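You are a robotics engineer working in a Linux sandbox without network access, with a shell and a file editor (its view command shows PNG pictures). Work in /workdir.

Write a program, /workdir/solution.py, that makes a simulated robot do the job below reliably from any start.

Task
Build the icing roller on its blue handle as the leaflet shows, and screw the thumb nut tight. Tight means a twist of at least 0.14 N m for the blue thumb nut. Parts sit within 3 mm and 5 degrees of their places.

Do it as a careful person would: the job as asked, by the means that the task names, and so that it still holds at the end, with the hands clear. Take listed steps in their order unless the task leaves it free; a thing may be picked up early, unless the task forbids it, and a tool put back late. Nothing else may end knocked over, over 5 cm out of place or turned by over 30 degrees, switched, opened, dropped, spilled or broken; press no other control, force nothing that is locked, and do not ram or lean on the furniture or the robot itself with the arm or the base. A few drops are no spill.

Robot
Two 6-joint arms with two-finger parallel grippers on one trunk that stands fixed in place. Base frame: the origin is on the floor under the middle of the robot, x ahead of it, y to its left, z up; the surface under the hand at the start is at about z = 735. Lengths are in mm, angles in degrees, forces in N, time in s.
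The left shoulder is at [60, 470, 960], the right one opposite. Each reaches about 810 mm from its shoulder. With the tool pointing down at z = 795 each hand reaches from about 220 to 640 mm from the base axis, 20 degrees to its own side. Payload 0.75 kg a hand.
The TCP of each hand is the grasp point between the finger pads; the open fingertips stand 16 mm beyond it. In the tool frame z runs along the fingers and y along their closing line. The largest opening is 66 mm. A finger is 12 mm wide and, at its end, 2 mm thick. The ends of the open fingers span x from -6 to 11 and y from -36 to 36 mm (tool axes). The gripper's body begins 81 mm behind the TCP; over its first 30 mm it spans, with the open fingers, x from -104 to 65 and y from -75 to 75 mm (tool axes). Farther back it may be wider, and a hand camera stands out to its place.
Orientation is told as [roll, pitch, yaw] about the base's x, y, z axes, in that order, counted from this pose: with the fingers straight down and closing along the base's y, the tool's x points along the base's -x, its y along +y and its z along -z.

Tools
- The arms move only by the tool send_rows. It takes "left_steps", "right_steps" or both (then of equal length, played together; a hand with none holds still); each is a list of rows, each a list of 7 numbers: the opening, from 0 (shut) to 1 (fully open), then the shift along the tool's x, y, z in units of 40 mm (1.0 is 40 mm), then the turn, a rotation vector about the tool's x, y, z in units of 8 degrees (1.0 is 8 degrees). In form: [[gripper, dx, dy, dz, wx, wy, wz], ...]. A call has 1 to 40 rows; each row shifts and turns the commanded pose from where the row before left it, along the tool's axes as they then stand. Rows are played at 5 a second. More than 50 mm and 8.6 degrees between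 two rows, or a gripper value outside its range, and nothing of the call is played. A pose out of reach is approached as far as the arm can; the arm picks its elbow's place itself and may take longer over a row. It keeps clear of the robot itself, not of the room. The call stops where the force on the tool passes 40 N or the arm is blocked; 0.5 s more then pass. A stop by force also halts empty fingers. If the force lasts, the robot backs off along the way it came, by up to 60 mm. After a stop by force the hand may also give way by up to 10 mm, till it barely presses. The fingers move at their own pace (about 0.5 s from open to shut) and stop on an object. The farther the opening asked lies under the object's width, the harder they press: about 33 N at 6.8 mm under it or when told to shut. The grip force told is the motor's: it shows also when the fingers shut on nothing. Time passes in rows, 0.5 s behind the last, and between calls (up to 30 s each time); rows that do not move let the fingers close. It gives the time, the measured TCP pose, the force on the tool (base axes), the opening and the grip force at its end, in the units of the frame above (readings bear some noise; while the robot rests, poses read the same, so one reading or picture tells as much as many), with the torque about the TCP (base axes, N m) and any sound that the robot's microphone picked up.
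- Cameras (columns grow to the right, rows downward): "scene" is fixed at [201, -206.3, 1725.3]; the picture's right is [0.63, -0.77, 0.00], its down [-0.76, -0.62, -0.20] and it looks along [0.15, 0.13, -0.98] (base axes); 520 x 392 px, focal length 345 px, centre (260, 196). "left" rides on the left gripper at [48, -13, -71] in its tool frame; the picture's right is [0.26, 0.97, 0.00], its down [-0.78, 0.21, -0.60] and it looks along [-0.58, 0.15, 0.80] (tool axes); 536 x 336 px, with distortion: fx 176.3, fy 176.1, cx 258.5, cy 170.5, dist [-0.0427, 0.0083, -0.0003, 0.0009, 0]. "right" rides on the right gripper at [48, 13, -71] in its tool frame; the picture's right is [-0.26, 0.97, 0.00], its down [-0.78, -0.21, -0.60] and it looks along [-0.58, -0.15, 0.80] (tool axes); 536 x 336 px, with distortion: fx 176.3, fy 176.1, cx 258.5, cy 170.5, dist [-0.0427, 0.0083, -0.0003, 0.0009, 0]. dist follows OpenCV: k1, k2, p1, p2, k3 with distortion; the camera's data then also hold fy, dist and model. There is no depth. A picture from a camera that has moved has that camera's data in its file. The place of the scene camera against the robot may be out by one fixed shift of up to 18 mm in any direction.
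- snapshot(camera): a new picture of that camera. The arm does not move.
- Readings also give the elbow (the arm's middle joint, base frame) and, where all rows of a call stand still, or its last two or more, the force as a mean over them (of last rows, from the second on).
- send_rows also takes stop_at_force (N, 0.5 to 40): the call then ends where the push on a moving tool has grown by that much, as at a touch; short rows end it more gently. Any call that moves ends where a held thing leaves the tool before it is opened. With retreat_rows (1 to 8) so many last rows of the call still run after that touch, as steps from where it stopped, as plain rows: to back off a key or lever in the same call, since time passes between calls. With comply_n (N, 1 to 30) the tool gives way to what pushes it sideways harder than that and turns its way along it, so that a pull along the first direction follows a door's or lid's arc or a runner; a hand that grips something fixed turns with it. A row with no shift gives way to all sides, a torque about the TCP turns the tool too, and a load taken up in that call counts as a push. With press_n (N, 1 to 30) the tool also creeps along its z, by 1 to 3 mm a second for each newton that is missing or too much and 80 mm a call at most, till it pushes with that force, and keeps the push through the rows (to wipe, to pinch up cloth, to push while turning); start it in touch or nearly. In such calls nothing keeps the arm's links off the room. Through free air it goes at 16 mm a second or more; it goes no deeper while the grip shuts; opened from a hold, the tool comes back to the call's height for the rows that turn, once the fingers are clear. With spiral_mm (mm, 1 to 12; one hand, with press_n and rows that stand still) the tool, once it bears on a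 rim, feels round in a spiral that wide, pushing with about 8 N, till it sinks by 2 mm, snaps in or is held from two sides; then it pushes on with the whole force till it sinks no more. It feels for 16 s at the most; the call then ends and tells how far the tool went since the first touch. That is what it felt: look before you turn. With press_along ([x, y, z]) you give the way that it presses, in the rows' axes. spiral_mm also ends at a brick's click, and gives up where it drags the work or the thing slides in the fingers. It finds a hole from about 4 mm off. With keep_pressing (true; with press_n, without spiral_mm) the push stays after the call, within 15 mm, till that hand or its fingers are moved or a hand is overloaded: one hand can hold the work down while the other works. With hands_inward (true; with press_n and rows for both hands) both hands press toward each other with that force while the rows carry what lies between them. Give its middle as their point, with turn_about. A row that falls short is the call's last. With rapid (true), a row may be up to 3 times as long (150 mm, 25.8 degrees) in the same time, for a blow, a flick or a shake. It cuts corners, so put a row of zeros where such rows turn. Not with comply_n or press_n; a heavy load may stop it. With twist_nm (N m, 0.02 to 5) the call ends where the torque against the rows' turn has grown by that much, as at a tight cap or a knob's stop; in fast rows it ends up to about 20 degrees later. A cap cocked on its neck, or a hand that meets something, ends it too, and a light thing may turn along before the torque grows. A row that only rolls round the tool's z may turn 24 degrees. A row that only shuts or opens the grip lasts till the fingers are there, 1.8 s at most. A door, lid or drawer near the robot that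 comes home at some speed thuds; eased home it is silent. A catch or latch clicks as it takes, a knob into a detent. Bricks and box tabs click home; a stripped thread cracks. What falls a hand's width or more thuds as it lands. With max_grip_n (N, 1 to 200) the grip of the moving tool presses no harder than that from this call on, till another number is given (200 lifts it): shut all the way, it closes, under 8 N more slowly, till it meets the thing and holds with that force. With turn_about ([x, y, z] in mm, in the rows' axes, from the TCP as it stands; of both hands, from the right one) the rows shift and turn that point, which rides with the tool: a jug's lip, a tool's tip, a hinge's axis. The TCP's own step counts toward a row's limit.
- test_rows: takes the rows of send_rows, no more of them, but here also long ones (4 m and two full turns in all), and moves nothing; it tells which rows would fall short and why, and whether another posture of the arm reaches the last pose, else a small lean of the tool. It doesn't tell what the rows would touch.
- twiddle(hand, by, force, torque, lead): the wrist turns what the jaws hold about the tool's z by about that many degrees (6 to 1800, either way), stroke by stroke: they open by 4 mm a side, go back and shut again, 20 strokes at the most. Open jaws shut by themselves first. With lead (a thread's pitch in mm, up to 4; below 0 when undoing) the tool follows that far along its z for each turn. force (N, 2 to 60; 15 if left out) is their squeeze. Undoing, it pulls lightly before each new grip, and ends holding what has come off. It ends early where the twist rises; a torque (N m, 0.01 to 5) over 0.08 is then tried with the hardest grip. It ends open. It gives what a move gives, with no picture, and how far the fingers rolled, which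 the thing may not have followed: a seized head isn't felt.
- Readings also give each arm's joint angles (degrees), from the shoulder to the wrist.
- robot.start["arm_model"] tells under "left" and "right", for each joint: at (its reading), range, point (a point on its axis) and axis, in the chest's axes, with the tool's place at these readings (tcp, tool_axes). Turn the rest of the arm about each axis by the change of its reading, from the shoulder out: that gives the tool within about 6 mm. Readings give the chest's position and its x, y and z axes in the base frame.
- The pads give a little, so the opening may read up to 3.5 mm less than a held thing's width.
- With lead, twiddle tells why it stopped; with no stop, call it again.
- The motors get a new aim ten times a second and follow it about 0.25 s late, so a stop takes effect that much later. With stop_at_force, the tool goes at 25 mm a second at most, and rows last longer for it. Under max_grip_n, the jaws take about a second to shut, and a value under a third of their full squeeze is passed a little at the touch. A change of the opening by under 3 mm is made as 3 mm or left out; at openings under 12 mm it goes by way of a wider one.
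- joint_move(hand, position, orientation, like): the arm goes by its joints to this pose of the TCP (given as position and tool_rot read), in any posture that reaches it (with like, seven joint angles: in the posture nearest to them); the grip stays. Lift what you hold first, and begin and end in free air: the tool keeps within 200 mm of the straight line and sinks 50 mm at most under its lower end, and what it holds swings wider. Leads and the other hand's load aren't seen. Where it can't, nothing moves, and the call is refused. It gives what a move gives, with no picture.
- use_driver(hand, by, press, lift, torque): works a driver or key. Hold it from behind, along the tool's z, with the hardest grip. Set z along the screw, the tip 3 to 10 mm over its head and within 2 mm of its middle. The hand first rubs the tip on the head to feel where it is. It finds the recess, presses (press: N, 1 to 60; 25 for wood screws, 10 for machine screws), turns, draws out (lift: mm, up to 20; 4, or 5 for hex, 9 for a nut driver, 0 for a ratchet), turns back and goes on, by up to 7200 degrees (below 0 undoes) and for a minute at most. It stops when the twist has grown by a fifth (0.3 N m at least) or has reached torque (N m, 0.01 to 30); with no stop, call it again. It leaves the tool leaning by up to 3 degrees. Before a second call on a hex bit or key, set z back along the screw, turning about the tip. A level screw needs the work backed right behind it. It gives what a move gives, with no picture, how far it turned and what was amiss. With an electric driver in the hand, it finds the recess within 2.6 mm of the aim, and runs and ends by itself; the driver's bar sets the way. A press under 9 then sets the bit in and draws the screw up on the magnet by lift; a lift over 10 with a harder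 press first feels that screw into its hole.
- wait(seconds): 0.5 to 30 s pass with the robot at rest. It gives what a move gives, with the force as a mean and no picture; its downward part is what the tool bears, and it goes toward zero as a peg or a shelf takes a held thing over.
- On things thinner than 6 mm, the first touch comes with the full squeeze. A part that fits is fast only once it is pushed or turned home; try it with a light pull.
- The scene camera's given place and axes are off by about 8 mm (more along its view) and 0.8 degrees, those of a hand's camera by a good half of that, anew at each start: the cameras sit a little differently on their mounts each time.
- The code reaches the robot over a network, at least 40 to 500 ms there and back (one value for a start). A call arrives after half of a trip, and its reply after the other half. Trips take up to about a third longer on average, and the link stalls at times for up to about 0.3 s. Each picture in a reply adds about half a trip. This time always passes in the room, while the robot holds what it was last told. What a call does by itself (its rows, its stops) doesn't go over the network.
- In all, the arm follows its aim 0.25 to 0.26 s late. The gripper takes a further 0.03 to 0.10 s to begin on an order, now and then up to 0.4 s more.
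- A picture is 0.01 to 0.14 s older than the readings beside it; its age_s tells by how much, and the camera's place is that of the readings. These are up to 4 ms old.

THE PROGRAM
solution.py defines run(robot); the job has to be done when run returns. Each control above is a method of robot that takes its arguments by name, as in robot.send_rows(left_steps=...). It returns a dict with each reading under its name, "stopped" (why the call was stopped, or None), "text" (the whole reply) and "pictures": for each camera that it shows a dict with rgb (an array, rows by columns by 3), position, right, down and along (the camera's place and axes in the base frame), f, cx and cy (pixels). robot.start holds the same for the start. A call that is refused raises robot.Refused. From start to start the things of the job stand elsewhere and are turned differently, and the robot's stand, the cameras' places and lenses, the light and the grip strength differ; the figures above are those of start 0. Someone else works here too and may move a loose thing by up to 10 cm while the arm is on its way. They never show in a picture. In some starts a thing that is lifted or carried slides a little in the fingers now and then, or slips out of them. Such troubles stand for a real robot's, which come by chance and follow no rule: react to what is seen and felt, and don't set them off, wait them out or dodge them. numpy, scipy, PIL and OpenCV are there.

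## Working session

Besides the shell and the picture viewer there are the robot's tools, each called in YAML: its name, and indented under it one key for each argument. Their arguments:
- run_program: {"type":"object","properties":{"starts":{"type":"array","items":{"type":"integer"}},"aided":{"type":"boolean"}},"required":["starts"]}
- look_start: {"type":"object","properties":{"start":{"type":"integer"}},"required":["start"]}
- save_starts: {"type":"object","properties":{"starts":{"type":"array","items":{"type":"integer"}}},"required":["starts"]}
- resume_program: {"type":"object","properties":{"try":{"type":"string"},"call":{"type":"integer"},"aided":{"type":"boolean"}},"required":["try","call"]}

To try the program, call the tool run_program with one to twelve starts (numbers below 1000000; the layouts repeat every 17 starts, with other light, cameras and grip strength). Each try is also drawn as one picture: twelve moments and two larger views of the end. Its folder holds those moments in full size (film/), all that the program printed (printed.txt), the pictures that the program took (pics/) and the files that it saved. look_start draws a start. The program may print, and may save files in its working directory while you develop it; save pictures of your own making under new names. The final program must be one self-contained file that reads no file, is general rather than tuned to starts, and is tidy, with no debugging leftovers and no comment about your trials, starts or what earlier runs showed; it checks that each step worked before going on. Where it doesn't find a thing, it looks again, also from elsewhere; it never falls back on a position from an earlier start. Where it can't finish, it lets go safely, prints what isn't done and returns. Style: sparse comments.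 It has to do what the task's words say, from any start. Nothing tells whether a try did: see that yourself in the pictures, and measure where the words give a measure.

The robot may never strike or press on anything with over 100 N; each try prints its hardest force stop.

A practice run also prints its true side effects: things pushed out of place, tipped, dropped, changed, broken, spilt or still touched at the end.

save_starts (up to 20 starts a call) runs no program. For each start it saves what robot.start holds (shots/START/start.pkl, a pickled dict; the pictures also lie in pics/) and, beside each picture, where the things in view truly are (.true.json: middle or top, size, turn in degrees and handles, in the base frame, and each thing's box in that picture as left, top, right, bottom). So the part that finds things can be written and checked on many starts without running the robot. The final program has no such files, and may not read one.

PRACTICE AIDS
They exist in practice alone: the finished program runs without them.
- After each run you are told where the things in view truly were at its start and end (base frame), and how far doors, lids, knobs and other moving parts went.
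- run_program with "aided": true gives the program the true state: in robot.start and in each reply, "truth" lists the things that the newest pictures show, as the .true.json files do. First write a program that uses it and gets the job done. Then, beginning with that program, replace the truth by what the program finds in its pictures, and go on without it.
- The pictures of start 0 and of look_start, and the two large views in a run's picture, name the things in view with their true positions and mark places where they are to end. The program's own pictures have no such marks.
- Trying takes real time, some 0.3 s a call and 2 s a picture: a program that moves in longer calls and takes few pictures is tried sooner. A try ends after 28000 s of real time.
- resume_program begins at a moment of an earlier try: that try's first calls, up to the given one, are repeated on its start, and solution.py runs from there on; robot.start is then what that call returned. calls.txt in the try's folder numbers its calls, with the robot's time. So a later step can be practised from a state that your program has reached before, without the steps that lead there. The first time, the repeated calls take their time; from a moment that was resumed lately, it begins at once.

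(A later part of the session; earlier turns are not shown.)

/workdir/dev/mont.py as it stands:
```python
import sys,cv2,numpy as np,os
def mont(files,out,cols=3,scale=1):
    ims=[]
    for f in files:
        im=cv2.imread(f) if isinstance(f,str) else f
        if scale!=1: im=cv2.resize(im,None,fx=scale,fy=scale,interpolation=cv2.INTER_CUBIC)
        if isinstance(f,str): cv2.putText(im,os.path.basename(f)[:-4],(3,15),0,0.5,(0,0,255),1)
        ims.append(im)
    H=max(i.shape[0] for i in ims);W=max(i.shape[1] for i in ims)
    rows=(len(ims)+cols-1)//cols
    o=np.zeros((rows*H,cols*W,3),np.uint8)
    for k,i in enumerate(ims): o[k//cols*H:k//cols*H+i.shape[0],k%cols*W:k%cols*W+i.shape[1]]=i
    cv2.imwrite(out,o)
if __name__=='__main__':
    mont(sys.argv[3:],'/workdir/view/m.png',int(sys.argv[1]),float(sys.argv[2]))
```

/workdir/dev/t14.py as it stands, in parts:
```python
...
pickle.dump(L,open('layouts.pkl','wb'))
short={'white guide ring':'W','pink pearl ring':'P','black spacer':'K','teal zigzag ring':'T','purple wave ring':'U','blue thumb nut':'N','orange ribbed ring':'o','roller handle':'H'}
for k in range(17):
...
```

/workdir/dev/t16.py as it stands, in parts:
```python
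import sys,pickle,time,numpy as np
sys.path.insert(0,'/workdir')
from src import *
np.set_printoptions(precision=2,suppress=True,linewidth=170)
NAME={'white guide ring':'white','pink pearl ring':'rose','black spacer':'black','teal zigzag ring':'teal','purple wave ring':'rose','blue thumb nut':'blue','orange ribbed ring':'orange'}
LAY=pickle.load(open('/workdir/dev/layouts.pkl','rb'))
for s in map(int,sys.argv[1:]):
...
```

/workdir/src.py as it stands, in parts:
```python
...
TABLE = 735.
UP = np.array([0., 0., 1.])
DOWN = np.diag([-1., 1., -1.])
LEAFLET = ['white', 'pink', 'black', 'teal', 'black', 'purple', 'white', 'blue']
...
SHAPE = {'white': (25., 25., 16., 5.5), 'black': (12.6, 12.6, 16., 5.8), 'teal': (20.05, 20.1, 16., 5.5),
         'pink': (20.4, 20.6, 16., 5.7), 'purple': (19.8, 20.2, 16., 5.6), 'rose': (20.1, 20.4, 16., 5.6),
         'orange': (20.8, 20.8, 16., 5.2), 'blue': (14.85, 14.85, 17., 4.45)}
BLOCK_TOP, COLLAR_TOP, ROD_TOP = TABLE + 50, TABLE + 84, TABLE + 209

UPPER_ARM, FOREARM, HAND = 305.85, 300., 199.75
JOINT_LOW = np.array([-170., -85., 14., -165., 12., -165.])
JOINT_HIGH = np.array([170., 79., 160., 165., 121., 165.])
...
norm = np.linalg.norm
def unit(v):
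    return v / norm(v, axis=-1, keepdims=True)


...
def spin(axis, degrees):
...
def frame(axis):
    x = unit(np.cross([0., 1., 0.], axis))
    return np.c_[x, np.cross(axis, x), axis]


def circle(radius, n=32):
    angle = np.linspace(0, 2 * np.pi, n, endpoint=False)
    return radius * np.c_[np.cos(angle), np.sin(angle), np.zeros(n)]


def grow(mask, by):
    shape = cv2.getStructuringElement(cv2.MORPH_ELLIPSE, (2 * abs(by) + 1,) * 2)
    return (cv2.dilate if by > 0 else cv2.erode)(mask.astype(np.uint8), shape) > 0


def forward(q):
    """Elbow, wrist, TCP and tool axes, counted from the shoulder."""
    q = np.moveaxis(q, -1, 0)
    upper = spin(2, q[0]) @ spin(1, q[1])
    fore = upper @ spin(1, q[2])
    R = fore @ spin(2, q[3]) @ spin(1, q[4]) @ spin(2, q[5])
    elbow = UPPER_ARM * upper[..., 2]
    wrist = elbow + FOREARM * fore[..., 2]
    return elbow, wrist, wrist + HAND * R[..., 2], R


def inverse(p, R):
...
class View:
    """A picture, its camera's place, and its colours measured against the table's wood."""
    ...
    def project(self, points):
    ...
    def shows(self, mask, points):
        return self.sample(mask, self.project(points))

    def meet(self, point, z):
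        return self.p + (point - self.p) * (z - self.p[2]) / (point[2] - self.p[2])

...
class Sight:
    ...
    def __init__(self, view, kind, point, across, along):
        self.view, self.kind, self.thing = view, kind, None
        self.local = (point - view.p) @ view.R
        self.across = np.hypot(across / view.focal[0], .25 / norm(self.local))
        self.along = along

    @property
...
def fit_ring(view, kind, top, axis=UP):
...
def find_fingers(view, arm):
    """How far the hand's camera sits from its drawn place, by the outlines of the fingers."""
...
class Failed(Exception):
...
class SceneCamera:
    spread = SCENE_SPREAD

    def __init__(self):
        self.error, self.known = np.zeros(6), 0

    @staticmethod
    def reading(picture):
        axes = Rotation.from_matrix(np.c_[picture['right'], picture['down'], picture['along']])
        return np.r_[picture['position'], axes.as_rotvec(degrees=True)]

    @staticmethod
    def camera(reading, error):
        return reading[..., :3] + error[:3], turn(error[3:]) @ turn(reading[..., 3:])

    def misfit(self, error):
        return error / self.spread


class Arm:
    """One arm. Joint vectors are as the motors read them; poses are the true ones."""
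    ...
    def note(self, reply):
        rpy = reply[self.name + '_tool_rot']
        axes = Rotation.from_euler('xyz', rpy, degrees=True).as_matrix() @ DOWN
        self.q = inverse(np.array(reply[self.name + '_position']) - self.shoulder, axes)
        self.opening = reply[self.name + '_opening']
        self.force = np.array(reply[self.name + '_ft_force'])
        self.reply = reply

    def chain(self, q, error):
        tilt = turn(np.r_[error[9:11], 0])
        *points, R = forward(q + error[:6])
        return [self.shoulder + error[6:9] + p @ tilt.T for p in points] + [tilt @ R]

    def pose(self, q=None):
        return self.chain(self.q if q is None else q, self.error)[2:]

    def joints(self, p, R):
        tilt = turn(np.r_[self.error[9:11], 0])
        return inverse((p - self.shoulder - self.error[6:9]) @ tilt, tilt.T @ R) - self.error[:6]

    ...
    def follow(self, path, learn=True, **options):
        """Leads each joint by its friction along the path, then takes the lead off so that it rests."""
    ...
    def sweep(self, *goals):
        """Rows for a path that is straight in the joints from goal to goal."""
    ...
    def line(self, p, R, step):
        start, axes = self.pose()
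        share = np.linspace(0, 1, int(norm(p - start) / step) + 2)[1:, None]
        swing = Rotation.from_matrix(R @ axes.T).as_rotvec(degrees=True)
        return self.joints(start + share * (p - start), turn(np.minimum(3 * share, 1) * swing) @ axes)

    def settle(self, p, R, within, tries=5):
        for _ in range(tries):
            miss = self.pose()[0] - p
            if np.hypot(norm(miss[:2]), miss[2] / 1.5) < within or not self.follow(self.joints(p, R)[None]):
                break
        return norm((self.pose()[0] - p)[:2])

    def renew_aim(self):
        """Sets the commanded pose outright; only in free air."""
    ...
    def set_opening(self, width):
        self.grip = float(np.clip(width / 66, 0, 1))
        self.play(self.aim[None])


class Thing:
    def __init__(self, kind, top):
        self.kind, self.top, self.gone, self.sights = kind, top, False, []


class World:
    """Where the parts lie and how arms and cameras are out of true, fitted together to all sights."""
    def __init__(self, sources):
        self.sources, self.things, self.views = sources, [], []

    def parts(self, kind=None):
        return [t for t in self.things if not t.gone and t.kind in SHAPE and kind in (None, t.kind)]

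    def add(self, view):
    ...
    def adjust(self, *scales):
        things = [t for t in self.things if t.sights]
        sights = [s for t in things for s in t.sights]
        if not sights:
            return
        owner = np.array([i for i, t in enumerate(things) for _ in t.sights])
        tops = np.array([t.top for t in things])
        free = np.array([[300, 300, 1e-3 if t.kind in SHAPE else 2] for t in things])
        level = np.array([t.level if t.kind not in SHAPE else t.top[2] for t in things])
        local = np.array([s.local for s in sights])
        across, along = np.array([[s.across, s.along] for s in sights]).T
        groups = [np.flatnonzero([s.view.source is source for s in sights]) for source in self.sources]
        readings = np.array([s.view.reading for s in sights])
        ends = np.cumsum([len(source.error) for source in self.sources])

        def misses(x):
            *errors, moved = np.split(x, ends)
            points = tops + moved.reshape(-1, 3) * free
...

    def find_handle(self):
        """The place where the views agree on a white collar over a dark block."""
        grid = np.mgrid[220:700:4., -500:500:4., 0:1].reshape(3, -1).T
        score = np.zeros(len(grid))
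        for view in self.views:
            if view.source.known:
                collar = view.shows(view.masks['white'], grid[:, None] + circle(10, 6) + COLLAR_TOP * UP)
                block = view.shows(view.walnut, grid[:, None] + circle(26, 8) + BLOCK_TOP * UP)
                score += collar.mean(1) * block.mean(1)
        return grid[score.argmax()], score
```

```bash
cd /workdir; python - <<'E'
s=open('src.py').read()
s=s.replace('''    def find_handle(self):''','''    def confirmed(self, kind):
        """The parts of a kind that a hand's camera has seen, the best attested first."""
        parts = [t for t in self.parts(kind) if t.weight() > 0 and not self.at_rod(t.top)]
        return sorted(parts, key=lambda t: -t.weight())

    def at_rod(self, point):
        return self.rod is not None and norm((point - self.rod.top)[:2]) < 45

    def map_table(self):
        """How high unknown things may stand: twice their distance from table that was seen bare."""
        cells = np.mgrid[100:900:5., -700:700:5., TABLE:TABLE + 1].reshape(3, 160, 280).transpose(1, 2, 0)
        bare = np.zeros(cells.shape[:2], bool)
        for view in self.views:
            if view.source.known:
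                bare |= view.shows(grow(view.wood, -1), cells) > .5
        self.bare = bare.copy()
        for x, y, radius, _ in self.cylinders():
            bare |= np.hypot(cells[..., 0] - x, cells[..., 1] - y) < radius + 12
        gap = 5 * cv2.distanceTransform((~bare).astype(np.uint8), cv2.DIST_L2, 5)
        self.unknown = np.where(gap > 6, np.clip(2 * gap + 10, 0, 275), 0)

    @staticmethod
    def cell(points):
        index = np.clip(np.round((points[..., :2] - [100, -700]) / 5).astype(int), 0, [159, 279])
        return index[..., 0], index[..., 1]

    def cylinders(self, skip=None):
        found = [(*t.top[:2], SHAPE[t.kind][1] + 1, t.top[2]) for t in self.parts()
                 if t is not skip and t.weight() > .5 and not self.at_rod(t.top)]
        if self.rod is not None:
            levels = [(46, BLOCK_TOP), (17, COLLAR_TOP), (5, ROD_TOP)] + [(25, self.stack_top)] * (self.stacked > 0)
            found += [(*self.rod.top[:2], radius, top) for radius, top in levels]
        return found

    @property
    def stack_top(self):
        return COLLAR_TOP + 16 * self.stacked

    def clearance(self, arm, q, skip=None, opening=66., holding=False):
        """Least gap from the arm to known things, and how deep the hand dips into space not seen free."""
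        points, radii = arm.body(q, opening, holding)
        x, y, z = np.moveaxis(points, -1, 0)

        def beyond(a, b):
            return np.hypot(np.maximum(a, 0), np.maximum(b, 0)) + np.minimum(np.maximum(a, b), 0)

        gap = beyond(x - PLATFORM_EDGE, z - PLATFORM_TOP)
        for cx, cy, radius, top in self.cylinders(skip):
            gap = np.minimum(gap, beyond(np.hypot(x - cx, y - cy) - radius, z - top))
        height = self.unknown[self.cell(points)]
        dip = np.where((height > 0) & (radii < 25), TABLE + height + radii - z, 0)
        return (gap - radii).min(-1), np.maximum(dip, 0).max(-1)

    def find_handle(self):''')
s=s.replace('''        self.sources, self.things, self.views = sources, [], []
''','''        self.sources, self.things, self.views = sources, [], []
        self.rod, self.stacked = None, 0
        self.bare, self.unknown = np.zeros((160, 280), bool), np.zeros((160, 280))
''')
s=s.replace('''        self.kind, self.top, self.gone, self.sights = kind, top, False, []
''','''        self.kind, self.top, self.level, self.gone, self.sights = kind, top, top[2], False, []

    def weight(self):
        return sum((1 if isinstance(s.view.source, Arm) else .3) / (1 + (s.residual / 2) ** 2) for s in self.sights)
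''')
s=s.replace('''        self.along = along
''','''        self.along, self.residual = along, 0.
''')
s=s.replace("        level = np.array([t.level if t.kind not in SHAPE else t.top[2] for t in things])\n","        level = np.array([t.level for t in things])\n")
s=s.replace('''ROD_TOP = TABLE + 50, TABLE + 84, TABLE + 209
''','''ROD_TOP = TABLE + 50, TABLE + 84, TABLE + 209
PLATFORM_EDGE, PLATFORM_TOP = 175., TABLE + 98
''')
s=s.replace('''    @staticmethod
    def sag(q):''','''    def body(self, q, opening, holding):
        """Balls that fill the hand, what it holds and the arm."""
        pad = opening / 2
        finger = np.array([[3.5, pad + 1.5, 13, 5.5], [3, pad + 4, 2, 9], [1, pad + 7, -14, 14],
                           [0, pad + 11, -36, 20], [0, pad + 12, -62, 24]])
        balls = [finger, finger * [1, -1, 1, 1], HAND_BALLS, np.c_[self.eye[None] - [3, 0, 8], 21]]
        if holding:
            balls.append(np.c_[np.vstack([circle(15, 6), [0, 0, 0]]) + [2, 0, 12], np.full(7, 10)])
        balls = np.vstack(balls)
        elbow, wrist, p, R = self.chain(q, self.error)
        share = np.linspace(0, 1, 12)[:, None]
        links = elbow[..., None, :] + share * (wrist - elbow)[..., None, :]
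        points = np.concatenate([p[..., None, :] + balls[:, :3] @ np.swapaxes(R, -1, -2), links], -2)
        return points, np.r_[balls[:, 3], np.linspace(30, 38, 12)]

    def reaches(self, q):
        return ((q > JOINT_LOW) & (q < JOINT_HIGH)).all(-1)

    def above(self, azimuth, radius, z, roll):
        """Joints for an upright tool, by its bearing and distance from the shoulder."""
        q = inverse(spin(2, azimuth) @ [radius, 0, z - self.shoulder[2]], DOWN)
        return np.r_[q[:5], roll]

    @staticmethod
    def sag(q):''')
s=s.replace('''def forward(q):''','''def balls(low, high, radius=12):
    sides = [np.linspace(a + radius, b - radius, int((b - a - 2 * radius) / 20) + 2) for a, b in zip(low, high)]
    centres = np.stack(np.meshgrid(*sides), -1).reshape(-1, 3)
    return np.c_[centres, np.full(len(centres), radius)]


HAND_BALLS = np.vstack([balls((-35, -75, -120), (35, 75, -81)), balls((-35, -35, -200), (35, 35, -115)),
                        balls((-130, -25, -150), (-30, 25, -88))])


def forward(q):''')
s+='''

class Job:
    def __init__(self, robot):
        self.robot = robot
        self.arms = [Arm(robot, 'right'), Arm(robot, 'left')]
        self.scene = SceneCamera()
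        self.world = World(self.arms + [self.scene])
        self.holding = None

    def picture(self, arm):
        return View(self.robot.snapshot(camera=arm.name)['pictures'][arm.name], arm, arm.q.copy())

    def look(self, arm):
        view = self.picture(arm)
        if len(arm.finger_shifts) < 5 and arm.opening > 60:
            shift = find_fingers(view, arm)
            arm.finger_shifts += [] if shift is None else [shift]
        return view, self.world.add(view)

    def look_scene(self):
        picture = self.robot.snapshot(camera='scene')['pictures']['scene']
        self.world.add(View(picture, self.scene, self.scene.reading(picture)))

    def park(self, arm):
        goal = arm.above(0, 240, 1060, 0)
        if abs(arm.q - goal).max() > 5:
            self.travel(arm, goal)

    def travel(self, arm, goal, skip=None):
        """Moves through free air by the shortest of some ways that keep clear of everything."""
        for other in self.arms:
            if other is not arm and abs(other.q[0]) > 10 and self.world.views:
                self.park(other)
        for _ in range(3):
            ways = [self.detours(arm, end) for end in (arm.q, goal)]
            paths = [arm.sweep(*a, *b, goal) for a in ways[0] for b in ways[1]]
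            best, least = None, np.inf
            for path in sorted(paths, key=len):
                if len(path) < least:
                    cost = len(path) + self.hazard(arm, path, skip)
                    best, least = (path, cost) if cost < least else (best, least)
            if arm.follow(best):
                return arm.renew_aim()
            arm.renew_aim()
        raise Failed('the %s arm is blocked on its way' % arm.name)

    def detours(self, arm, end):
        p = forward(end)[2]
        radius, z = norm(p[:2]), p[2] + arm.shoulder[2]
        spots = [(min(radius, 510), max(z, 1010)), (min(radius, 560), max(z, 900)), (300, max(z, 900)), (300, 1030)]
        vias = [arm.above(end[0], r, h, roll) for r, h in spots for roll in (end[5], end[5] / 3)]
        return [()] + [(q,) for q in vias if arm.reaches(q)]

    def hazard(self, arm, path, skip):
        path = np.vstack([arm.q, path])
        path = np.insert(path, range(1, len(path)), (path[1:] + path[:-1]) / 2, axis=0)
        gap, dip = self.world.clearance(arm, path, skip, arm.opening, self.holding is arm)
        rows = np.arange(len(path))
        wanted = np.minimum(30, np.minimum(gap[0] - 2 + 3 * rows, gap[-1] - 2 + 3 * rows[::-1]))
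        low = TABLE + 70 - arm.pose(path)[0][:, 2]
        return 3 * np.maximum(wanted - gap, 0).max() + .3 * dip.max() + np.maximum(low[1:-1], 0).max(initial=0)

    def survey(self):
        for arm in self.arms:
            self.park(arm)
        self.look_scene()
        for arm in self.arms[::-1]:
            for azimuth, radius, z, roll in ((25, 330, 1045, 10), (55, 400, 1040, 130), (68, 380, 1040, 20), (45, 420, 1040, -60)):
                self.travel(arm, arm.above(-arm.side * azimuth, radius, z, -arm.side * roll))
                self.look(arm)

    def grasps(self, arm, middle, leans, heights, skip=None, opening=66., offset=1.5):
        """Tool poses round a part's middle, the best first, each with its cost and lean."""
        yaw, lean = [a.ravel() for a in np.meshgrid(np.arange(0, 360, 10.), leans)]
        R = spin(2, yaw) @ DOWN @ spin(1, lean)
        p = middle - R @ [offset, 0, 12] + np.outer(6 * abs(np.sin(np.radians(lean))), UP)
        q = arm.joints(p + np.reshape(heights, (-1, 1, 1)) * UP, R[None])
        ok = np.flatnonzero(arm.reaches(q).all(0))
        if not len(ok):
            return []
        gap, dip = self.world.clearance(arm, q[:, ok], skip, opening)
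        gap, dip = gap.min(0), dip.max(0)
        strain = np.maximum(24 - q[:, ok, 2].min(0), 0) + np.maximum(25 - q[:, ok, 4].min(0), 0)
        cost = abs(lean[ok]) + 2.5 * np.maximum(22 - gap, 0) + .5 * dip + .05 * abs(q[0, ok, 5]) + strain
        return [(c, p[i], R[i], lean[i]) for c, g, i in sorted(zip(cost, gap, ok)) if g > 3]
'''
open('src.py','w').write(s)
E
cat > dev/t17.py <<'E'
import sys,pickle,time,numpy as np
sys.path.insert(0,'/workdir')
from src import *
np.set_printoptions(precision=0,suppress=True,linewidth=170)
NAME={'white guide ring':'white','pink pearl ring':'pink','black spacer':'black','teal zigzag ring':'teal','purple wave ring':'purple','blue thumb nut':'blue','orange ribbed ring':'orange'}
LAY=pickle.load(open('/workdir/dev/layouts.pkl','rb'))
class R: start=pickle.load(open('/workdir/shots/0/start.pkl','rb'))
Thing.weight=lambda s:2
for k in range(17):
    j=Job(R); w=j.world
    for (n,c) in LAY[k]:
        if n=='roller handle': w.rod=Thing('rod',np.r_[c,ROD_TOP])
        if n in NAME and all(norm(t.top[:2]-c)>5 for t in w.things): w.things.append(Thing(NAME[n],np.r_[c,751.]))
    out=[]
    main=min(j.arms,key=lambda a:norm(a.shoulder-w.rod.top)); other=[a for a in j.arms if a is not main][0]
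    t0=time.time()
    for t in w.things:
        if t.kind=='orange': continue
        w.stacked=7-LEAFLET[::-1].index(t.kind)
        G=[j.grasps(a,t.top-8*UP,[0,-7,7,-14,14,-21,21,-28,28],[0,35,70],t,min(66,2*SHAPE[t.kind][1]+22)) for a in (main,other)]
        out.append(t.kind[:3]+':'+'/'.join('%.0f(%d)'%(g[0][0],g[0][3]) if g else '-' for g in G))
    print(k,main.name[0],' '.join(out))
print(time.time()-t0)
E
cd dev; OMP_NUM_THREADS=1 python t17.py
```

```text
0 r whi:32(-28)/- pin:1(0)/- bla:0(0)/- tea:0(0)/- bla:-/11(-7) pur:0(0)/1(0) whi:21(-21)/6(0) blu:4(0)/29(-21)
1 r whi:2(0)/- pin:7(-7)/- bla:14(7)/- tea:5(0)/- bla:0(0)/- pur:28(-7)/29(-28) whi:-/7(-7) blu:0(0)/-
2 r whi:3(0)/- pin:-/0(0) bla:31(-28)/28(-28) tea:2(0)/- bla:8(0)/- pur:3(0)/- whi:14(-14)/0(0) blu:3(0)/-
3 r whi:0(0)/- pin:67(-28)/- bla:39(-28)/- tea:0(0)/- bla:4(0)/4(0) pur:14(-14)/8(-7) whi:0(0)/7(-7) blu:0(0)/9(-7)
4 l whi:31(-28)/- pin:0(0)/- bla:-/28(-28) tea:30(-21)/- bla:0(0)/- pur:14(-14)/0(0) whi:17(14)/17(14) blu:10(0)/-
5 r whi:0(0)/2(0) pin:-/14(-14) bla:42(-7)/- tea:0(0)/- bla:3(0)/28(21) pur:79(28)/- whi:7(-7)/1(0) blu:0(0)/21(-21)
6 r whi:2(0)/- pin:29(-28)/14(-14) bla:8(-7)/0(0) tea:4(0)/- bla:0(0)/1(0) pur:2(0)/- whi:25(-7)/- blu:2(0)/-
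7 r whi:8(7)/28(21) pin:-/0(0) bla:0(0)/0(0) tea:7(0)/- bla:7(-7)/0(0) pur:-/21(-21) whi:0(0)/22(-21) blu:8(0)/-
8 l whi:0(0)/10(-7) pin:21(-14)/- bla:22(-21)/- tea:21(-21)/7(-7) bla:4(0)/- pur:0(0)/28(-28) whi:2(0)/- blu:1(0)/-
9 r whi:0(0)/- pin:16(14)/- bla:32(21)/- tea:9(7)/- bla:0(0)/8(-7) pur:0(0)/0(0) whi:19(-14)/19(-14) blu:8(0)/-
10 r whi:0(0)/- pin:-/- bla:0(0)/0(0) tea:0(0)/- bla:10(7)/30(-28) pur:0(0)/- whi:14(-14)/0(0) blu:29(21)/-
11 r whi:0(0)/- pin:14(-14)/- bla:4(0)/- tea:0(0)/- bla:14(-14)/35(-28) pur:1(0)/14(-14) whi:14(-14)/0(0) blu:9(7)/35(28)
12 r whi:0(0)/- pin:19(-14)/19(-14) bla:24(7)/34(28) tea:0(0)/- bla:46(0)/61(-28) pur:14(7)/- whi:14(-14)/7(-7) blu:1(0)/2(0)
13 r whi:0(0)/0(0) pin:58(-28)/- bla:0(0)/- tea:8(-7)/15(-14) bla:-/0(0) pur:14(7)/- whi:14(-14)/0(0) blu:0(0)/14(-14)
14 r whi:3(0)/- pin:14(7)/- bla:25(14)/30(-28) tea:1(0)/4(0) bla:14(-14)/0(0) pur:17(14)/61(-28) whi:4(0)/4(0) blu:4(0)/-
15 r whi:0(0)/- pin:2(0)/- bla:0(0)/2(0) tea:2(0)/- bla:7(-7)/0(0) pur:3(0)/17(-14) whi:-/0(0) blu:26(0)/-
16 r whi:1(0)/- pin:-/14(-14) bla:0(0)/- tea:1(0)/- bla:7(-7)/7(-7) pur:11(-7)/0(0) whi:3(0)/22(14) blu:3(0)/-
0.6708114147186279
```

```bash
cd /workdir; python - <<'E'
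s=open('src.py').read()
s=s.replace('''        gap = beyond(x - PLATFORM_EDGE, z - PLATFORM_TOP)
''','''        gap = np.minimum(beyond(x - PLATFORM_EDGE, z - PLATFORM_TOP), z - TABLE + 30 * (radii < 11))
''')
s=s.replace('[3, pad + 4, 2, 9], [1, pad + 7, -14, 14],','[3, pad + 4, 2, 9], [1, pad + 5, -12, 10.9], [0, pad + 8, -22, 15],')
open('src.py','w').write(s)
E
cd dev; sed -i 's/\[0,-7,7,-14,14,-21,21,-28,28\]/np.arange(-48,49,6)/; s/\[0,35,70\]/[0,30,60]/' t17.py;  OMP_NUM_THREADS=1 python t17.py
```

```text
0 r whi:26(-18)/- pin:1(0)/- bla:0(0)/- tea:0(0)/- bla:-/12(-12) pur:0(0)/1(0) whi:18(-18)/5(0) blu:4(0)/30(-30)
1 r whi:2(0)/- pin:6(-6)/- bla:14(6)/- tea:5(0)/- bla:0(0)/- pur:27(-6)/25(-24) whi:-/6(-6) blu:0(0)/-
2 r whi:3(0)/- pin:30(-30)/0(0) bla:32(-24)/24(-24) tea:2(0)/- bla:8(0)/- pur:3(0)/80(-48) whi:18(-18)/0(0) blu:3(0)/-
3 r whi:0(0)/- pin:66(-24)/- bla:41(-30)/36(-36) tea:0(0)/- bla:4(0)/4(0) pur:12(-12)/6(-6) whi:0(0)/6(-6) blu:0(0)/8(-6)
4 l whi:33(-30)/37(-36) pin:0(0)/- bla:-/24(-24) tea:30(-6)/- bla:0(0)/- pur:12(-12)/0(0) whi:16(12)/16(12) blu:10(0)/38(-36)
5 r whi:0(0)/1(0) pin:-/12(-12) bla:42(-6)/- tea:0(0)/- bla:3(0)/26(18) pur:48(-12)/36(-36) whi:6(-6)/1(0) blu:0(0)/24(-24)
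6 r whi:1(0)/- pin:25(-24)/12(-12) bla:7(-6)/0(0) tea:4(0)/- bla:0(0)/1(0) pur:2(0)/- whi:24(-6)/38(-36) blu:2(0)/-
7 r whi:9(6)/25(18) pin:-/0(0) bla:0(0)/0(0) tea:6(0)/- bla:6(-6)/0(0) pur:38(-36)/18(-18) whi:0(0)/25(-24) blu:8(0)/-
8 l whi:0(0)/13(-12) pin:20(-12)/- bla:19(-18)/52(-42) tea:24(-24)/6(-6) bla:4(0)/- pur:0(0)/30(-30) whi:2(0)/- blu:1(0)/-
9 r whi:0(0)/- pin:16(12)/- bla:36(24)/- tea:8(6)/- bla:0(0)/7(-6) pur:0(0)/0(0) whi:17(-12)/17(-12) blu:8(0)/-
10 r whi:0(0)/- pin:-/- bla:0(0)/0(0) tea:0(0)/- bla:10(6)/31(-30) pur:0(0)/- whi:18(-18)/0(0) blu:28(24)/-
11 r whi:0(0)/- pin:13(-12)/- bla:4(0)/59(-42) tea:0(0)/- bla:27(18)/32(-30) pur:1(0)/18(-18) whi:13(-12)/0(0) blu:8(6)/31(24)
12 r whi:0(0)/- pin:17(-12)/17(-12) bla:25(6)/31(24) tea:0(0)/- bla:41(6)/49(-36) pur:13(6)/- whi:14(-12)/6(-6) blu:1(0)/2(0)
13 r whi:0(0)/0(0) pin:51(24)/- bla:0(0)/- tea:7(-6)/18(-18) bla:-/0(0) pur:13(6)/- whi:12(-12)/0(0) blu:0(0)/12(-12)
14 r whi:3(0)/- pin:14(6)/- bla:25(6)/32(-30) tea:1(0)/3(0) bla:12(-12)/0(0) pur:18(-12)/61(-30) whi:4(0)/4(0) blu:4(0)/-
15 r whi:0(0)/- pin:1(0)/- bla:0(0)/2(0) tea:2(0)/- bla:6(-6)/0(0) pur:3(0)/12(-12) whi:-/0(0) blu:26(0)/72(-36)
16 r whi:1(0)/- pin:75(-48)/18(-18) bla:0(0)/- tea:0(0)/- bla:6(-6)/6(-6) pur:12(-12)/0(0) whi:3(0)/24(18) blu:3(0)/-
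1.1706256866455078
```

```bash
cd /workdir/dev; cat > t18.py <<'E'
exec(open('t16.py').read().split('for s in map')[0])
from mont import mont
s=0
log=pickle.load(open(f'/workdir/runs/006_start{s}/log.pkl','rb'))
class R: start=log[0][1]
arms={h:Arm(R,h) for h in('left','right')}
arms['left'].error=np.array([ 0.52,-0.03,-0.18,-1.75,0.22,-1.27,0.27,-1.09,1.78,-0.03,0.16,0.85,6.,5.62,0.14,-0.06,-0.09])
arms['right'].error=np.array([ 0.96,0.39,0.05,-3.42,-0.33,-2.65,-0.17,1.66,2.24,-0.21,-0.15,1.76,-4.36,-2.22,0.12,-0.18,-0.01])
E=[e for e in log if e[0]=='snap' and e[1]=='left'][-6:]
ims=[]
for e in [E[i] for i in (0,1,2,4)]:
    for a in arms.values(): a.note(e[3])
    v=View(e[2]['pictures']['left'],arms['left'],arms['left'].q)
    P,r=arms['right'].body(arms['right'].q,66,False); U=v.project(P); c=U.mean(0); f=3.2
    M=np.array([[f,0,250-f*c[0]],[0,f,250-f*c[1]]]); im=cv2.warpAffine(e[2]['pictures']['left']['rgb'][:,:,::-1],M,(500,500),flags=cv2.INTER_CUBIC)
    im=(255*(im/255.)**.6).astype(np.uint8)
    m=np.zeros((500,500),np.uint8)
    for p,rr in zip(P,r):
        cv2.fillConvexPoly(m,(v.project(p+circle(rr)@frame(unit(p-v.p)).T)*f+M[:,2]).astype(np.int32),1)
    cv2.drawContours(im,cv2.findContours(m,cv2.RETR_LIST,cv2.CHAIN_APPROX_NONE)[0],-1,(0,0,255),1); ims.append(im)
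mont(ims,'/workdir/view/m.png',2)
E
OMP_NUM_THREADS=1 python t18.py
```

```text
(no output)
```

View /workdir/view/m.png

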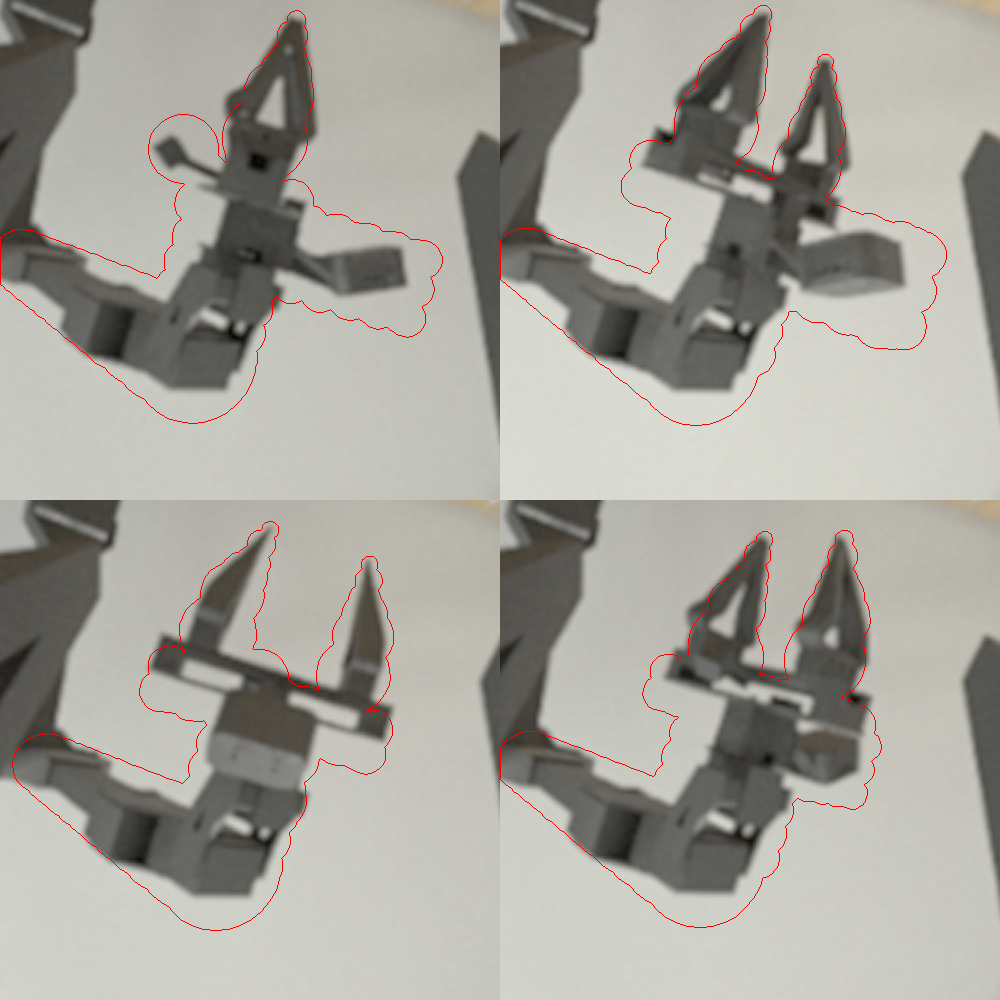

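```bash
cd /workdir; python - <<'E'
s=open('src.py').read()
s=s.replace('''def balls(low, high, radius=12):''','''def balls(low, high, radius=11):''')
s=s.replace('''HAND_BALLS = np.vstack([balls((-35, -75, -120), (35, 75, -81)), balls((-35, -35, -200), (35, 35, -115)),
                        balls((-130, -25, -150), (-30, 25, -88))])''','''HAND_BALLS = np.vstack([balls((-23, -77, -100), (23, 77, -77)), balls((-28, -30, -200), (28, 30, -100)),
                        balls((-112, -25, -140), (-28, 25, -97))])''')
s=s.replace("[0, pad + 11, -36, 20], [0, pad + 12, -62, 24]])","[0, pad + 8, -36, 20], [0, pad + 7, -55, 25]])")
s=s.replace("np.c_[self.eye[None] - [3, 0, 8], 21]]","np.c_[self.eye + [[5, 0, -9], [-12, 0, -17]], [15, 11]]]")
s=s.replace("np.r_[balls[:, 3], np.linspace(30, 38, 12)]","np.r_[balls[:, 3], np.full(14, 27)]").replace("np.linspace(0, 1, 12)[:, None]","np.linspace(0, 1, 14)[:, None]")
s=s.replace("(radii < 25)","(radii < 26)")
s=s.replace('''        yaw, lean = [a.ravel() for a in np.meshgrid(np.arange(0, 360, 10.), leans)]
        R = spin(2, yaw) @ DOWN @ spin(1, lean)
        p = middle - R @ [offset, 0, 12] + np.outer(6 * abs(np.sin(np.radians(lean))), UP)
''','''        yaw, lean, cant = [a.ravel() for a in np.meshgrid(np.arange(0, 360, 10.), leans, cants)]
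        R = spin(2, yaw) @ DOWN @ spin(0, cant) @ spin(1, lean)
        rise = 6 * abs(np.sin(np.radians(lean))) + opening / 2 * abs(np.sin(np.radians(cant)))
        p = middle - R @ [offset, 0, 12] + np.outer(rise, UP)
''')
s=s.replace("opening=66., offset=1.5):","opening=66., offset=1.5, cants=(0,)):")
s=s.replace("cost = abs(lean[ok]) + 2.5","cost = abs(lean[ok]) + 4 * abs(cant[ok]) + 2.5")
open('src.py','w').write(s)
E
cd dev; sed -i 's/np.arange(-48,49,6)/np.arange(-40,41,4)/; s/+22)) for/+22),cants=(0,-4,4)) for/' t17.py;  OMP_NUM_THREADS=1 python t17.py
```

```text
0 r whi:22(-20)/- pin:1(0)/- bla:0(0)/- tea:0(0)/- bla:-/8(-8) pur:0(0)/0(0) whi:20(-20)/4(-4) blu:4(0)/24(-24)
1 r whi:2(0)/- pin:4(-4)/- bla:11(0)/- tea:4(4)/- bla:0(0)/- pur:8(-4)/25(-24) whi:-/4(-4) blu:0(0)/-
2 r whi:3(0)/- pin:32(-32)/0(0) bla:26(-24)/24(-24) tea:2(0)/- bla:2(0)/- pur:3(0)/- whi:16(-16)/0(0) blu:3(0)/-
3 r whi:0(0)/- pin:48(-24)/- bla:19(-16)/36(-36) tea:0(0)/- bla:1(0)/1(0) pur:10(-8)/4(-4) whi:0(0)/4(-4) blu:0(0)/8(-4)
4 l whi:30(-24)/37(-36) pin:0(0)/- bla:-/24(-24) tea:8(0)/76(-40) bla:0(0)/- pur:12(-12)/0(0) whi:9(-4)/9(-4) blu:1(0)/36(-32)
5 r whi:0(0)/1(0) pin:-/12(-12) bla:38(-8)/- tea:0(0)/- bla:3(0)/24(-24) pur:11(-8)/32(-32) whi:4(-4)/1(0) blu:0(0)/20(-20)
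6 r whi:1(0)/- pin:25(-24)/12(-12) bla:5(-4)/0(0) tea:4(0)/- bla:0(0)/1(0) pur:1(0)/- whi:5(-4)/33(-32) blu:2(0)/-
7 r whi:9(8)/25(16) pin:-/0(0) bla:0(0)/0(0) tea:4(-4)/- bla:8(-8)/0(0) pur:37(-36)/20(-20) whi:0(0)/26(-24) blu:6(-4)/-
8 l whi:0(0)/10(-8) pin:19(-12)/- bla:16(-16)/41(-40) tea:20(-20)/7(-4) bla:4(0)/- pur:0(0)/28(-28) whi:2(0)/- blu:1(0)/-
9 r whi:0(0)/- pin:10(-4)/- bla:36(24)/- tea:9(4)/- bla:0(0)/4(-4) pur:0(0)/0(0) whi:9(-4)/9(-4) blu:8(0)/-
10 r whi:0(0)/- pin:44(-12)/- bla:0(0)/0(0) tea:0(0)/- bla:8(4)/25(-24) pur:0(0)/- whi:16(-16)/0(0) blu:28(24)/-
11 r whi:0(0)/- pin:13(-12)/- bla:4(0)/45(-40) tea:0(0)/- bla:16(-16)/31(-28) pur:1(0)/16(-16) whi:13(-12)/0(0) blu:10(8)/31(24)
12 r whi:0(0)/- pin:9(-4)/9(-4) bla:19(12)/31(24) tea:0(0)/- bla:37(12)/42(-32) pur:13(4)/- whi:14(-12)/4(-4) blu:1(0)/1(0)
13 r whi:0(0)/0(0) pin:33(24)/- bla:0(0)/- tea:4(-4)/16(-16) bla:-/0(0) pur:14(4)/- whi:12(-12)/0(0) blu:0(0)/12(-12)
14 r whi:3(0)/- pin:12(4)/- bla:3(0)/30(-28) tea:1(0)/2(0) bla:12(-12)/0(0) pur:10(-4)/57(36) whi:3(0)/3(0) blu:3(0)/-
15 r whi:0(0)/- pin:1(0)/- bla:0(0)/2(0) tea:2(0)/- bla:6(-4)/0(0) pur:3(0)/12(-12) whi:-/0(0) blu:19(0)/61(-40)
16 r whi:1(0)/- pin:-/16(-16) bla:0(0)/- tea:0(0)/- bla:4(-4)/7(-4) pur:8(-8)/0(0) whi:3(0)/23(16) blu:2(0)/-
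3.269164562225342
```

```bash
cd /workdir; cat > dev/tail.py <<'E'


# ---- dev tail ----
import pickle as _pickle, traceback as _tb
np.set_printoptions(precision=1, suppress=True, linewidth=170)


class Logged:
    def __init__(self, robot):
        self._r, self.start, self.Refused, self.log, self.truth = robot, robot.start, robot.Refused, [('start', None, dict(robot.start))], robot.start.get('truth')

    def __getattr__(self, name):
        def call(**k):
            r = getattr(self._r, name)(**k)
            self.log.append((name, k, r))
            self.truth = r.get('truth', self.truth)
            if r.get('stopped') or 'out of reach' in r.get('text', ''):
                print('  [call %d %s] %s' % (len(self.log) - 1, name, ' | '.join(l for l in r['text'].split('\n') if 'stopped' in l or 'reach' in l)))
            return r
        return call


_run = run


def run(robot):
    r = Logged(robot)
    try:
        _run(r)
    except Exception:
        print(_tb.format_exc())
    _pickle.dump(r.log, open('log.pkl', 'wb'))
E
cat > dev/exp1.py <<'E'

NAME={'white guide ring':'white','pink pearl ring':'rose','black spacer':'black','teal zigzag ring':'teal','purple wave ring':'rose','blue thumb nut':'blue','orange ribbed ring':'orange'}
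def extra(r):
    return ' | '.join(l for l in r['text'].split('\n') if not l.startswith(('left','right_','chest','t:','right joints')))
def run(robot):
    j=Job(robot); w=j.world; T=list(robot.start['truth'])
    j.survey()
    for e in robot.log: T+=e[2].get('truth',[])
    H,_=w.find_handle(); w.rod=Thing('rod',H+ROD_TOP*UP); w.map_table()
    arm=min(j.arms,key=lambda a:norm(a.shoulder-w.rod.top))
    def gauge():
        A=[];B=[]
        for t in w.parts():
            c=[np.array(x['centre'][:2]) for x in T if NAME.get(x['name'])==t.kind and norm(x['centre'][:2]-t.top[:2])<9]
            if c and t.weight()>2: A.append(complex(*np.mean(c,0)));B.append(complex(*t.top[:2]))
        k=np.polyfit(A,B,1); h=complex(*[x['centre'][:2] for x in T if x['name']=='roller handle'][0]); z=np.polyval(k,h)
        print('gauge',abs(k[0]),z-h,'res',np.abs(np.polyval(k,A)-B))
        return np.array([z.real,z.imag,ROD_TOP])
    print('handle',H); w.rod.top=gauge()
    for roll,dx,dz in((0,-15,45),(90,-15,45),(-90,-15,45),(-40,0,28),(40,-40,28)):
        q=arm.joints(w.rod.top+dz*UP,DOWN); q[5]=roll; p,R=arm.pose(q); p=p-R@[dx,0,0]
        j.travel(arm,arm.joints(p,R)); j.look(arm)
    print('cal',arm.error); w.rod.top=gauge()
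    def state(tag,p): print('   %-8s'%tag,arm.pose()[0]-p,arm.force,'op %.1f'%arm.opening,'t %.0f'%arm.reply['t'])
    def truth(kind): print('   truth',[(x['name'][:6],x['centre'],x['tilt'],x['yaw']) for x in robot.truth if (x['name'] in NAME or 'handle' in x['name']) and norm(x['centre'][:2]-w.rod.top[:2])<25])
    for step,name in enumerate(LEAFLET):
        kind='rose' if name in('pink','purple') else name
        opening=min(66,2*SHAPE[kind][1]+24); C=[]
        cand=[t for t in w.confirmed(kind) if t.weight()>1.5 and any(NAME.get(x['name'])==kind and norm(x['centre'][:2]-t.top[:2])<9 for x in T)]
        if kind=='rose': cand=sorted(cand,key=lambda t:np.median([s.bluish for s in t.sights]))[:1]
        for t in cand:
            g=j.grasps(arm,t.top-8*UP,np.arange(-32,33,4) if kind!='blue' else [0],[0,30,60],t,opening,0 if kind=='blue' else 1.5,(0,-4,4))
            if g: C.append((g[0],t))
        if not C: print(name,'not reachable'); continue
        (cost,p,R,lean),t=max(C,key=lambda c:c[0][0]); old=t.top.copy()
        print(name,t.top,'cost %.0f lean %d'%(cost,lean),arm.joints(p,R))
        arm.grip=opening/66; j.travel(arm,arm.joints(p+60*UP,R),t); state('hover',p+60*UP)
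        view,S=j.look(arm); S=[s for s in S if s.kind==kind and norm(s.point-old)<110]
        if not S: print('   not seen'); continue
        s=min(S,key=lambda s:norm(s.point-old)); top=view.meet(s.point,old[2]); print('   seen',s.point-old,top-old); p=p+top-old
        arm.follow(arm.line(p,R,12)); state('down',p); arm.settle(p,R,1.2); state('settled',p)
        view=j.picture(arm); s=fit_ring(view,name,top); pp,RR=arm.pose()
        if s: print('   low',s.point-top,'miss %.2f'%s.miss); top=view.meet(s.point,old[2])
        held=(top-pp)@RR; print('   in tool',held); held[1]=0
        arm.set_opening(0); state('shut',p); j.picture(arm); t.gone=True; j.holding=arm
        arm.follow(arm.line(p+60*UP,R,15)); state('lifted',p+60*UP); j.picture(arm)
        G=j.grasps(arm,w.rod.top+40*UP,[lean],[0],None,arm.opening); R=G[0][2]
        h=SHAPE[kind][2]; seat=w.rod.top+h*UP-R@held
        j.travel(arm,arm.joints(seat+25*UP,R)); state('over',seat+25*UP); j.picture(arm)
        arm.follow(arm.line(seat+5*UP,R,7)); state('pre',seat+5*UP); arm.settle(seat+5*UP,R,.7); state('settled',seat+5*UP); j.picture(arm); truth(kind)
        depth=[1,4,8,12,18,26,40,60,80] if kind!='blue' else [0,2]
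        limit=min(80-held[2]-h+10+16, ROD_TOP-w.stack_top-1)
        for d in depth:
            d=min(d,limit); arm.follow(arm.line(seat-d*UP,R,3),learn=False); state('d%d'%d,seat-d*UP)
            if (arm.pose()[0]-seat)[2]+d>3.5 and kind!='blue':
                j.picture(arm); truth(kind)
                if d>12: break
                arm.call('send_rows',**{arm.name+'_steps':[[0]*7]*10},press_n=10,spiral_mm=5,press_along=(-UP@R).tolist()); print(extra(arm.reply)); state('spiral',seat)
                arm.aim,arm.aim_known=arm.q-arm.sag(arm.q),False; seat[:2]=arm.pose()[0][:2]
            if d==limit: break
        j.picture(arm); truth(kind)
        if kind=='blue': break
        arm.set_opening(opening); j.holding=None; w.stacked+=1
        arm.follow(arm.line(seat+25*UP,R,15)); arm.renew_aim(); j.picture(arm); truth(kind)
    if j.holding:
        for k in range(2):
            q=arm.joints(seat-(2+k*.3)*UP,R); q[5]+=70*(k+1); path=np.linspace(arm.q,q,11)[1:]; arm.follow(path,learn=False); state('turn',seat); print(arm.reply[arm.name+'_wrist_torque']); j.picture(arm); truth('blue')
        for k in range(9):
            arm.call('twiddle',hand=arm.name,by=360 if k<2 else 720,force=20,torque=.22,lead=1.5); print(extra(arm.reply)); state('twiddle',seat); print(arm.q); j.picture(arm); truth('blue')
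            if 'twist' in extra(arm.reply) and k>1: break
        arm.aim,arm.aim_known=arm.q-arm.sag(arm.q),False
        arm.set_opening(66); arm.follow(arm.line(seat+30*UP,arm.pose()[1],10)); arm.renew_aim(); j.holding=None; j.picture(arm); truth('blue')
    q=arm.joints(w.rod.top+[-110,0,0],DOWN@spin(1,-20)); j.travel(arm,q); j.picture(arm)
    q=arm.joints(w.rod.top+[70,-40,45],DOWN@spin(1,-25))
    if arm.reaches(q): j.travel(arm,q); j.picture(arm)
    j.park(arm)
E
cat src.py dev/exp1.py dev/tail.py > solution.py
cat > dev/fake.py <<'E'
# crude offline robot: perfect kinematics, pictures are the start pictures (only for catching python errors)
import sys,pickle,numpy as np
sys.path.insert(0,'/workdir')
from scipy.spatial.transform import Rotation as Rot
D=np.diag([-1.,1,-1])
class Fake:
    class Refused(Exception): pass
    def __init__(s,k):
        s.start=pickle.load(open('/workdir/runs/006_start%d/log.pkl'%k,'rb'))[0][1]; s.r=dict(s.start); s.n=0
    def put(s,h,p,R):
        s.r=dict(s.r); s.r[h+'_position']=list(p); s.r[h+'_tool_rot']=list(Rot.from_matrix(R@D).as_euler('xyz',degrees=True)); s.r['text']='';s.r['stopped']=None; return s.r
    def send_rows(s,left_steps=None,right_steps=None,**k):
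        h='left' if left_steps else 'right'; p=np.array(s.r[h+'_position']);R=Rot.from_euler('xyz',s.r[h+'_tool_rot'],degrees=True).as_matrix()@D
        for r in left_steps or right_steps:
            r=np.array(r,float); assert np.linalg.norm(r[1:4])<1.25 and np.linalg.norm(r[4:])<1.075
            p=p+R@r[1:4]*40; R=R@Rot.from_rotvec(r[4:]*8,degrees=True).as_matrix(); s.n+=1
        print(h,len(left_steps or right_steps),p.round())
        return s.put(h,p,R)
    def joint_move(s,hand,position,orientation,like=None): return s.put(hand,position,Rot.from_euler('xyz',orientation,degrees=True).as_matrix()@D)
    def snapshot(s,camera): return {'pictures':{camera:s.start['pictures'][camera]}}
    def twiddle(s,**k): return s.r
    def wait(s,**k): return s.r
if __name__=='__main__':
    import solution,os; os.chdir('/tmp'); solution.run(Fake(0))
E
cd dev; OMP_NUM_THREADS=1 timeout 500 python fake.py 2>&1 | cut -c1-200 | head -70
```

```text
right 10 [ 301. -469. 1059.]
left 19 [ 301.  468. 1061.]
left 8 [ 359.  331. 1052.]
left 15 [ 289.  144. 1048.]
left 20 [ 203.  118. 1046.]
left 10 [ 357.  174. 1046.]
left 17 [ 300.  470. 1060.]
right 8 [ 358. -331. 1053.]
right 15 [ 289. -143. 1049.]
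right 20 [ 202. -118. 1046.]
right 10 [ 357. -174. 1046.]
handle [ 544. -240.    0.]
Traceback (most recent call last):
  File "/workdir/solution.py", line 890, in run
    _run(r)
    ~~~~^^^
  File "/workdir/solution.py", line 804, in run
    print('handle',H); w.rod.top=gauge()
                                 ~~~~~^^
  File "/workdir/solution.py", line 801, in gauge
    k=np.polyfit(A,B,1); h=complex(*[x['centre'][:2] for x in T if x['name']=='roller handle'][0]); z=np.polyval(k,h)
TypeError: expected non-empty vector for x
```

```bash
cd /workdir; wc src.py
```

```text
  785  4791 37504 src.py
```

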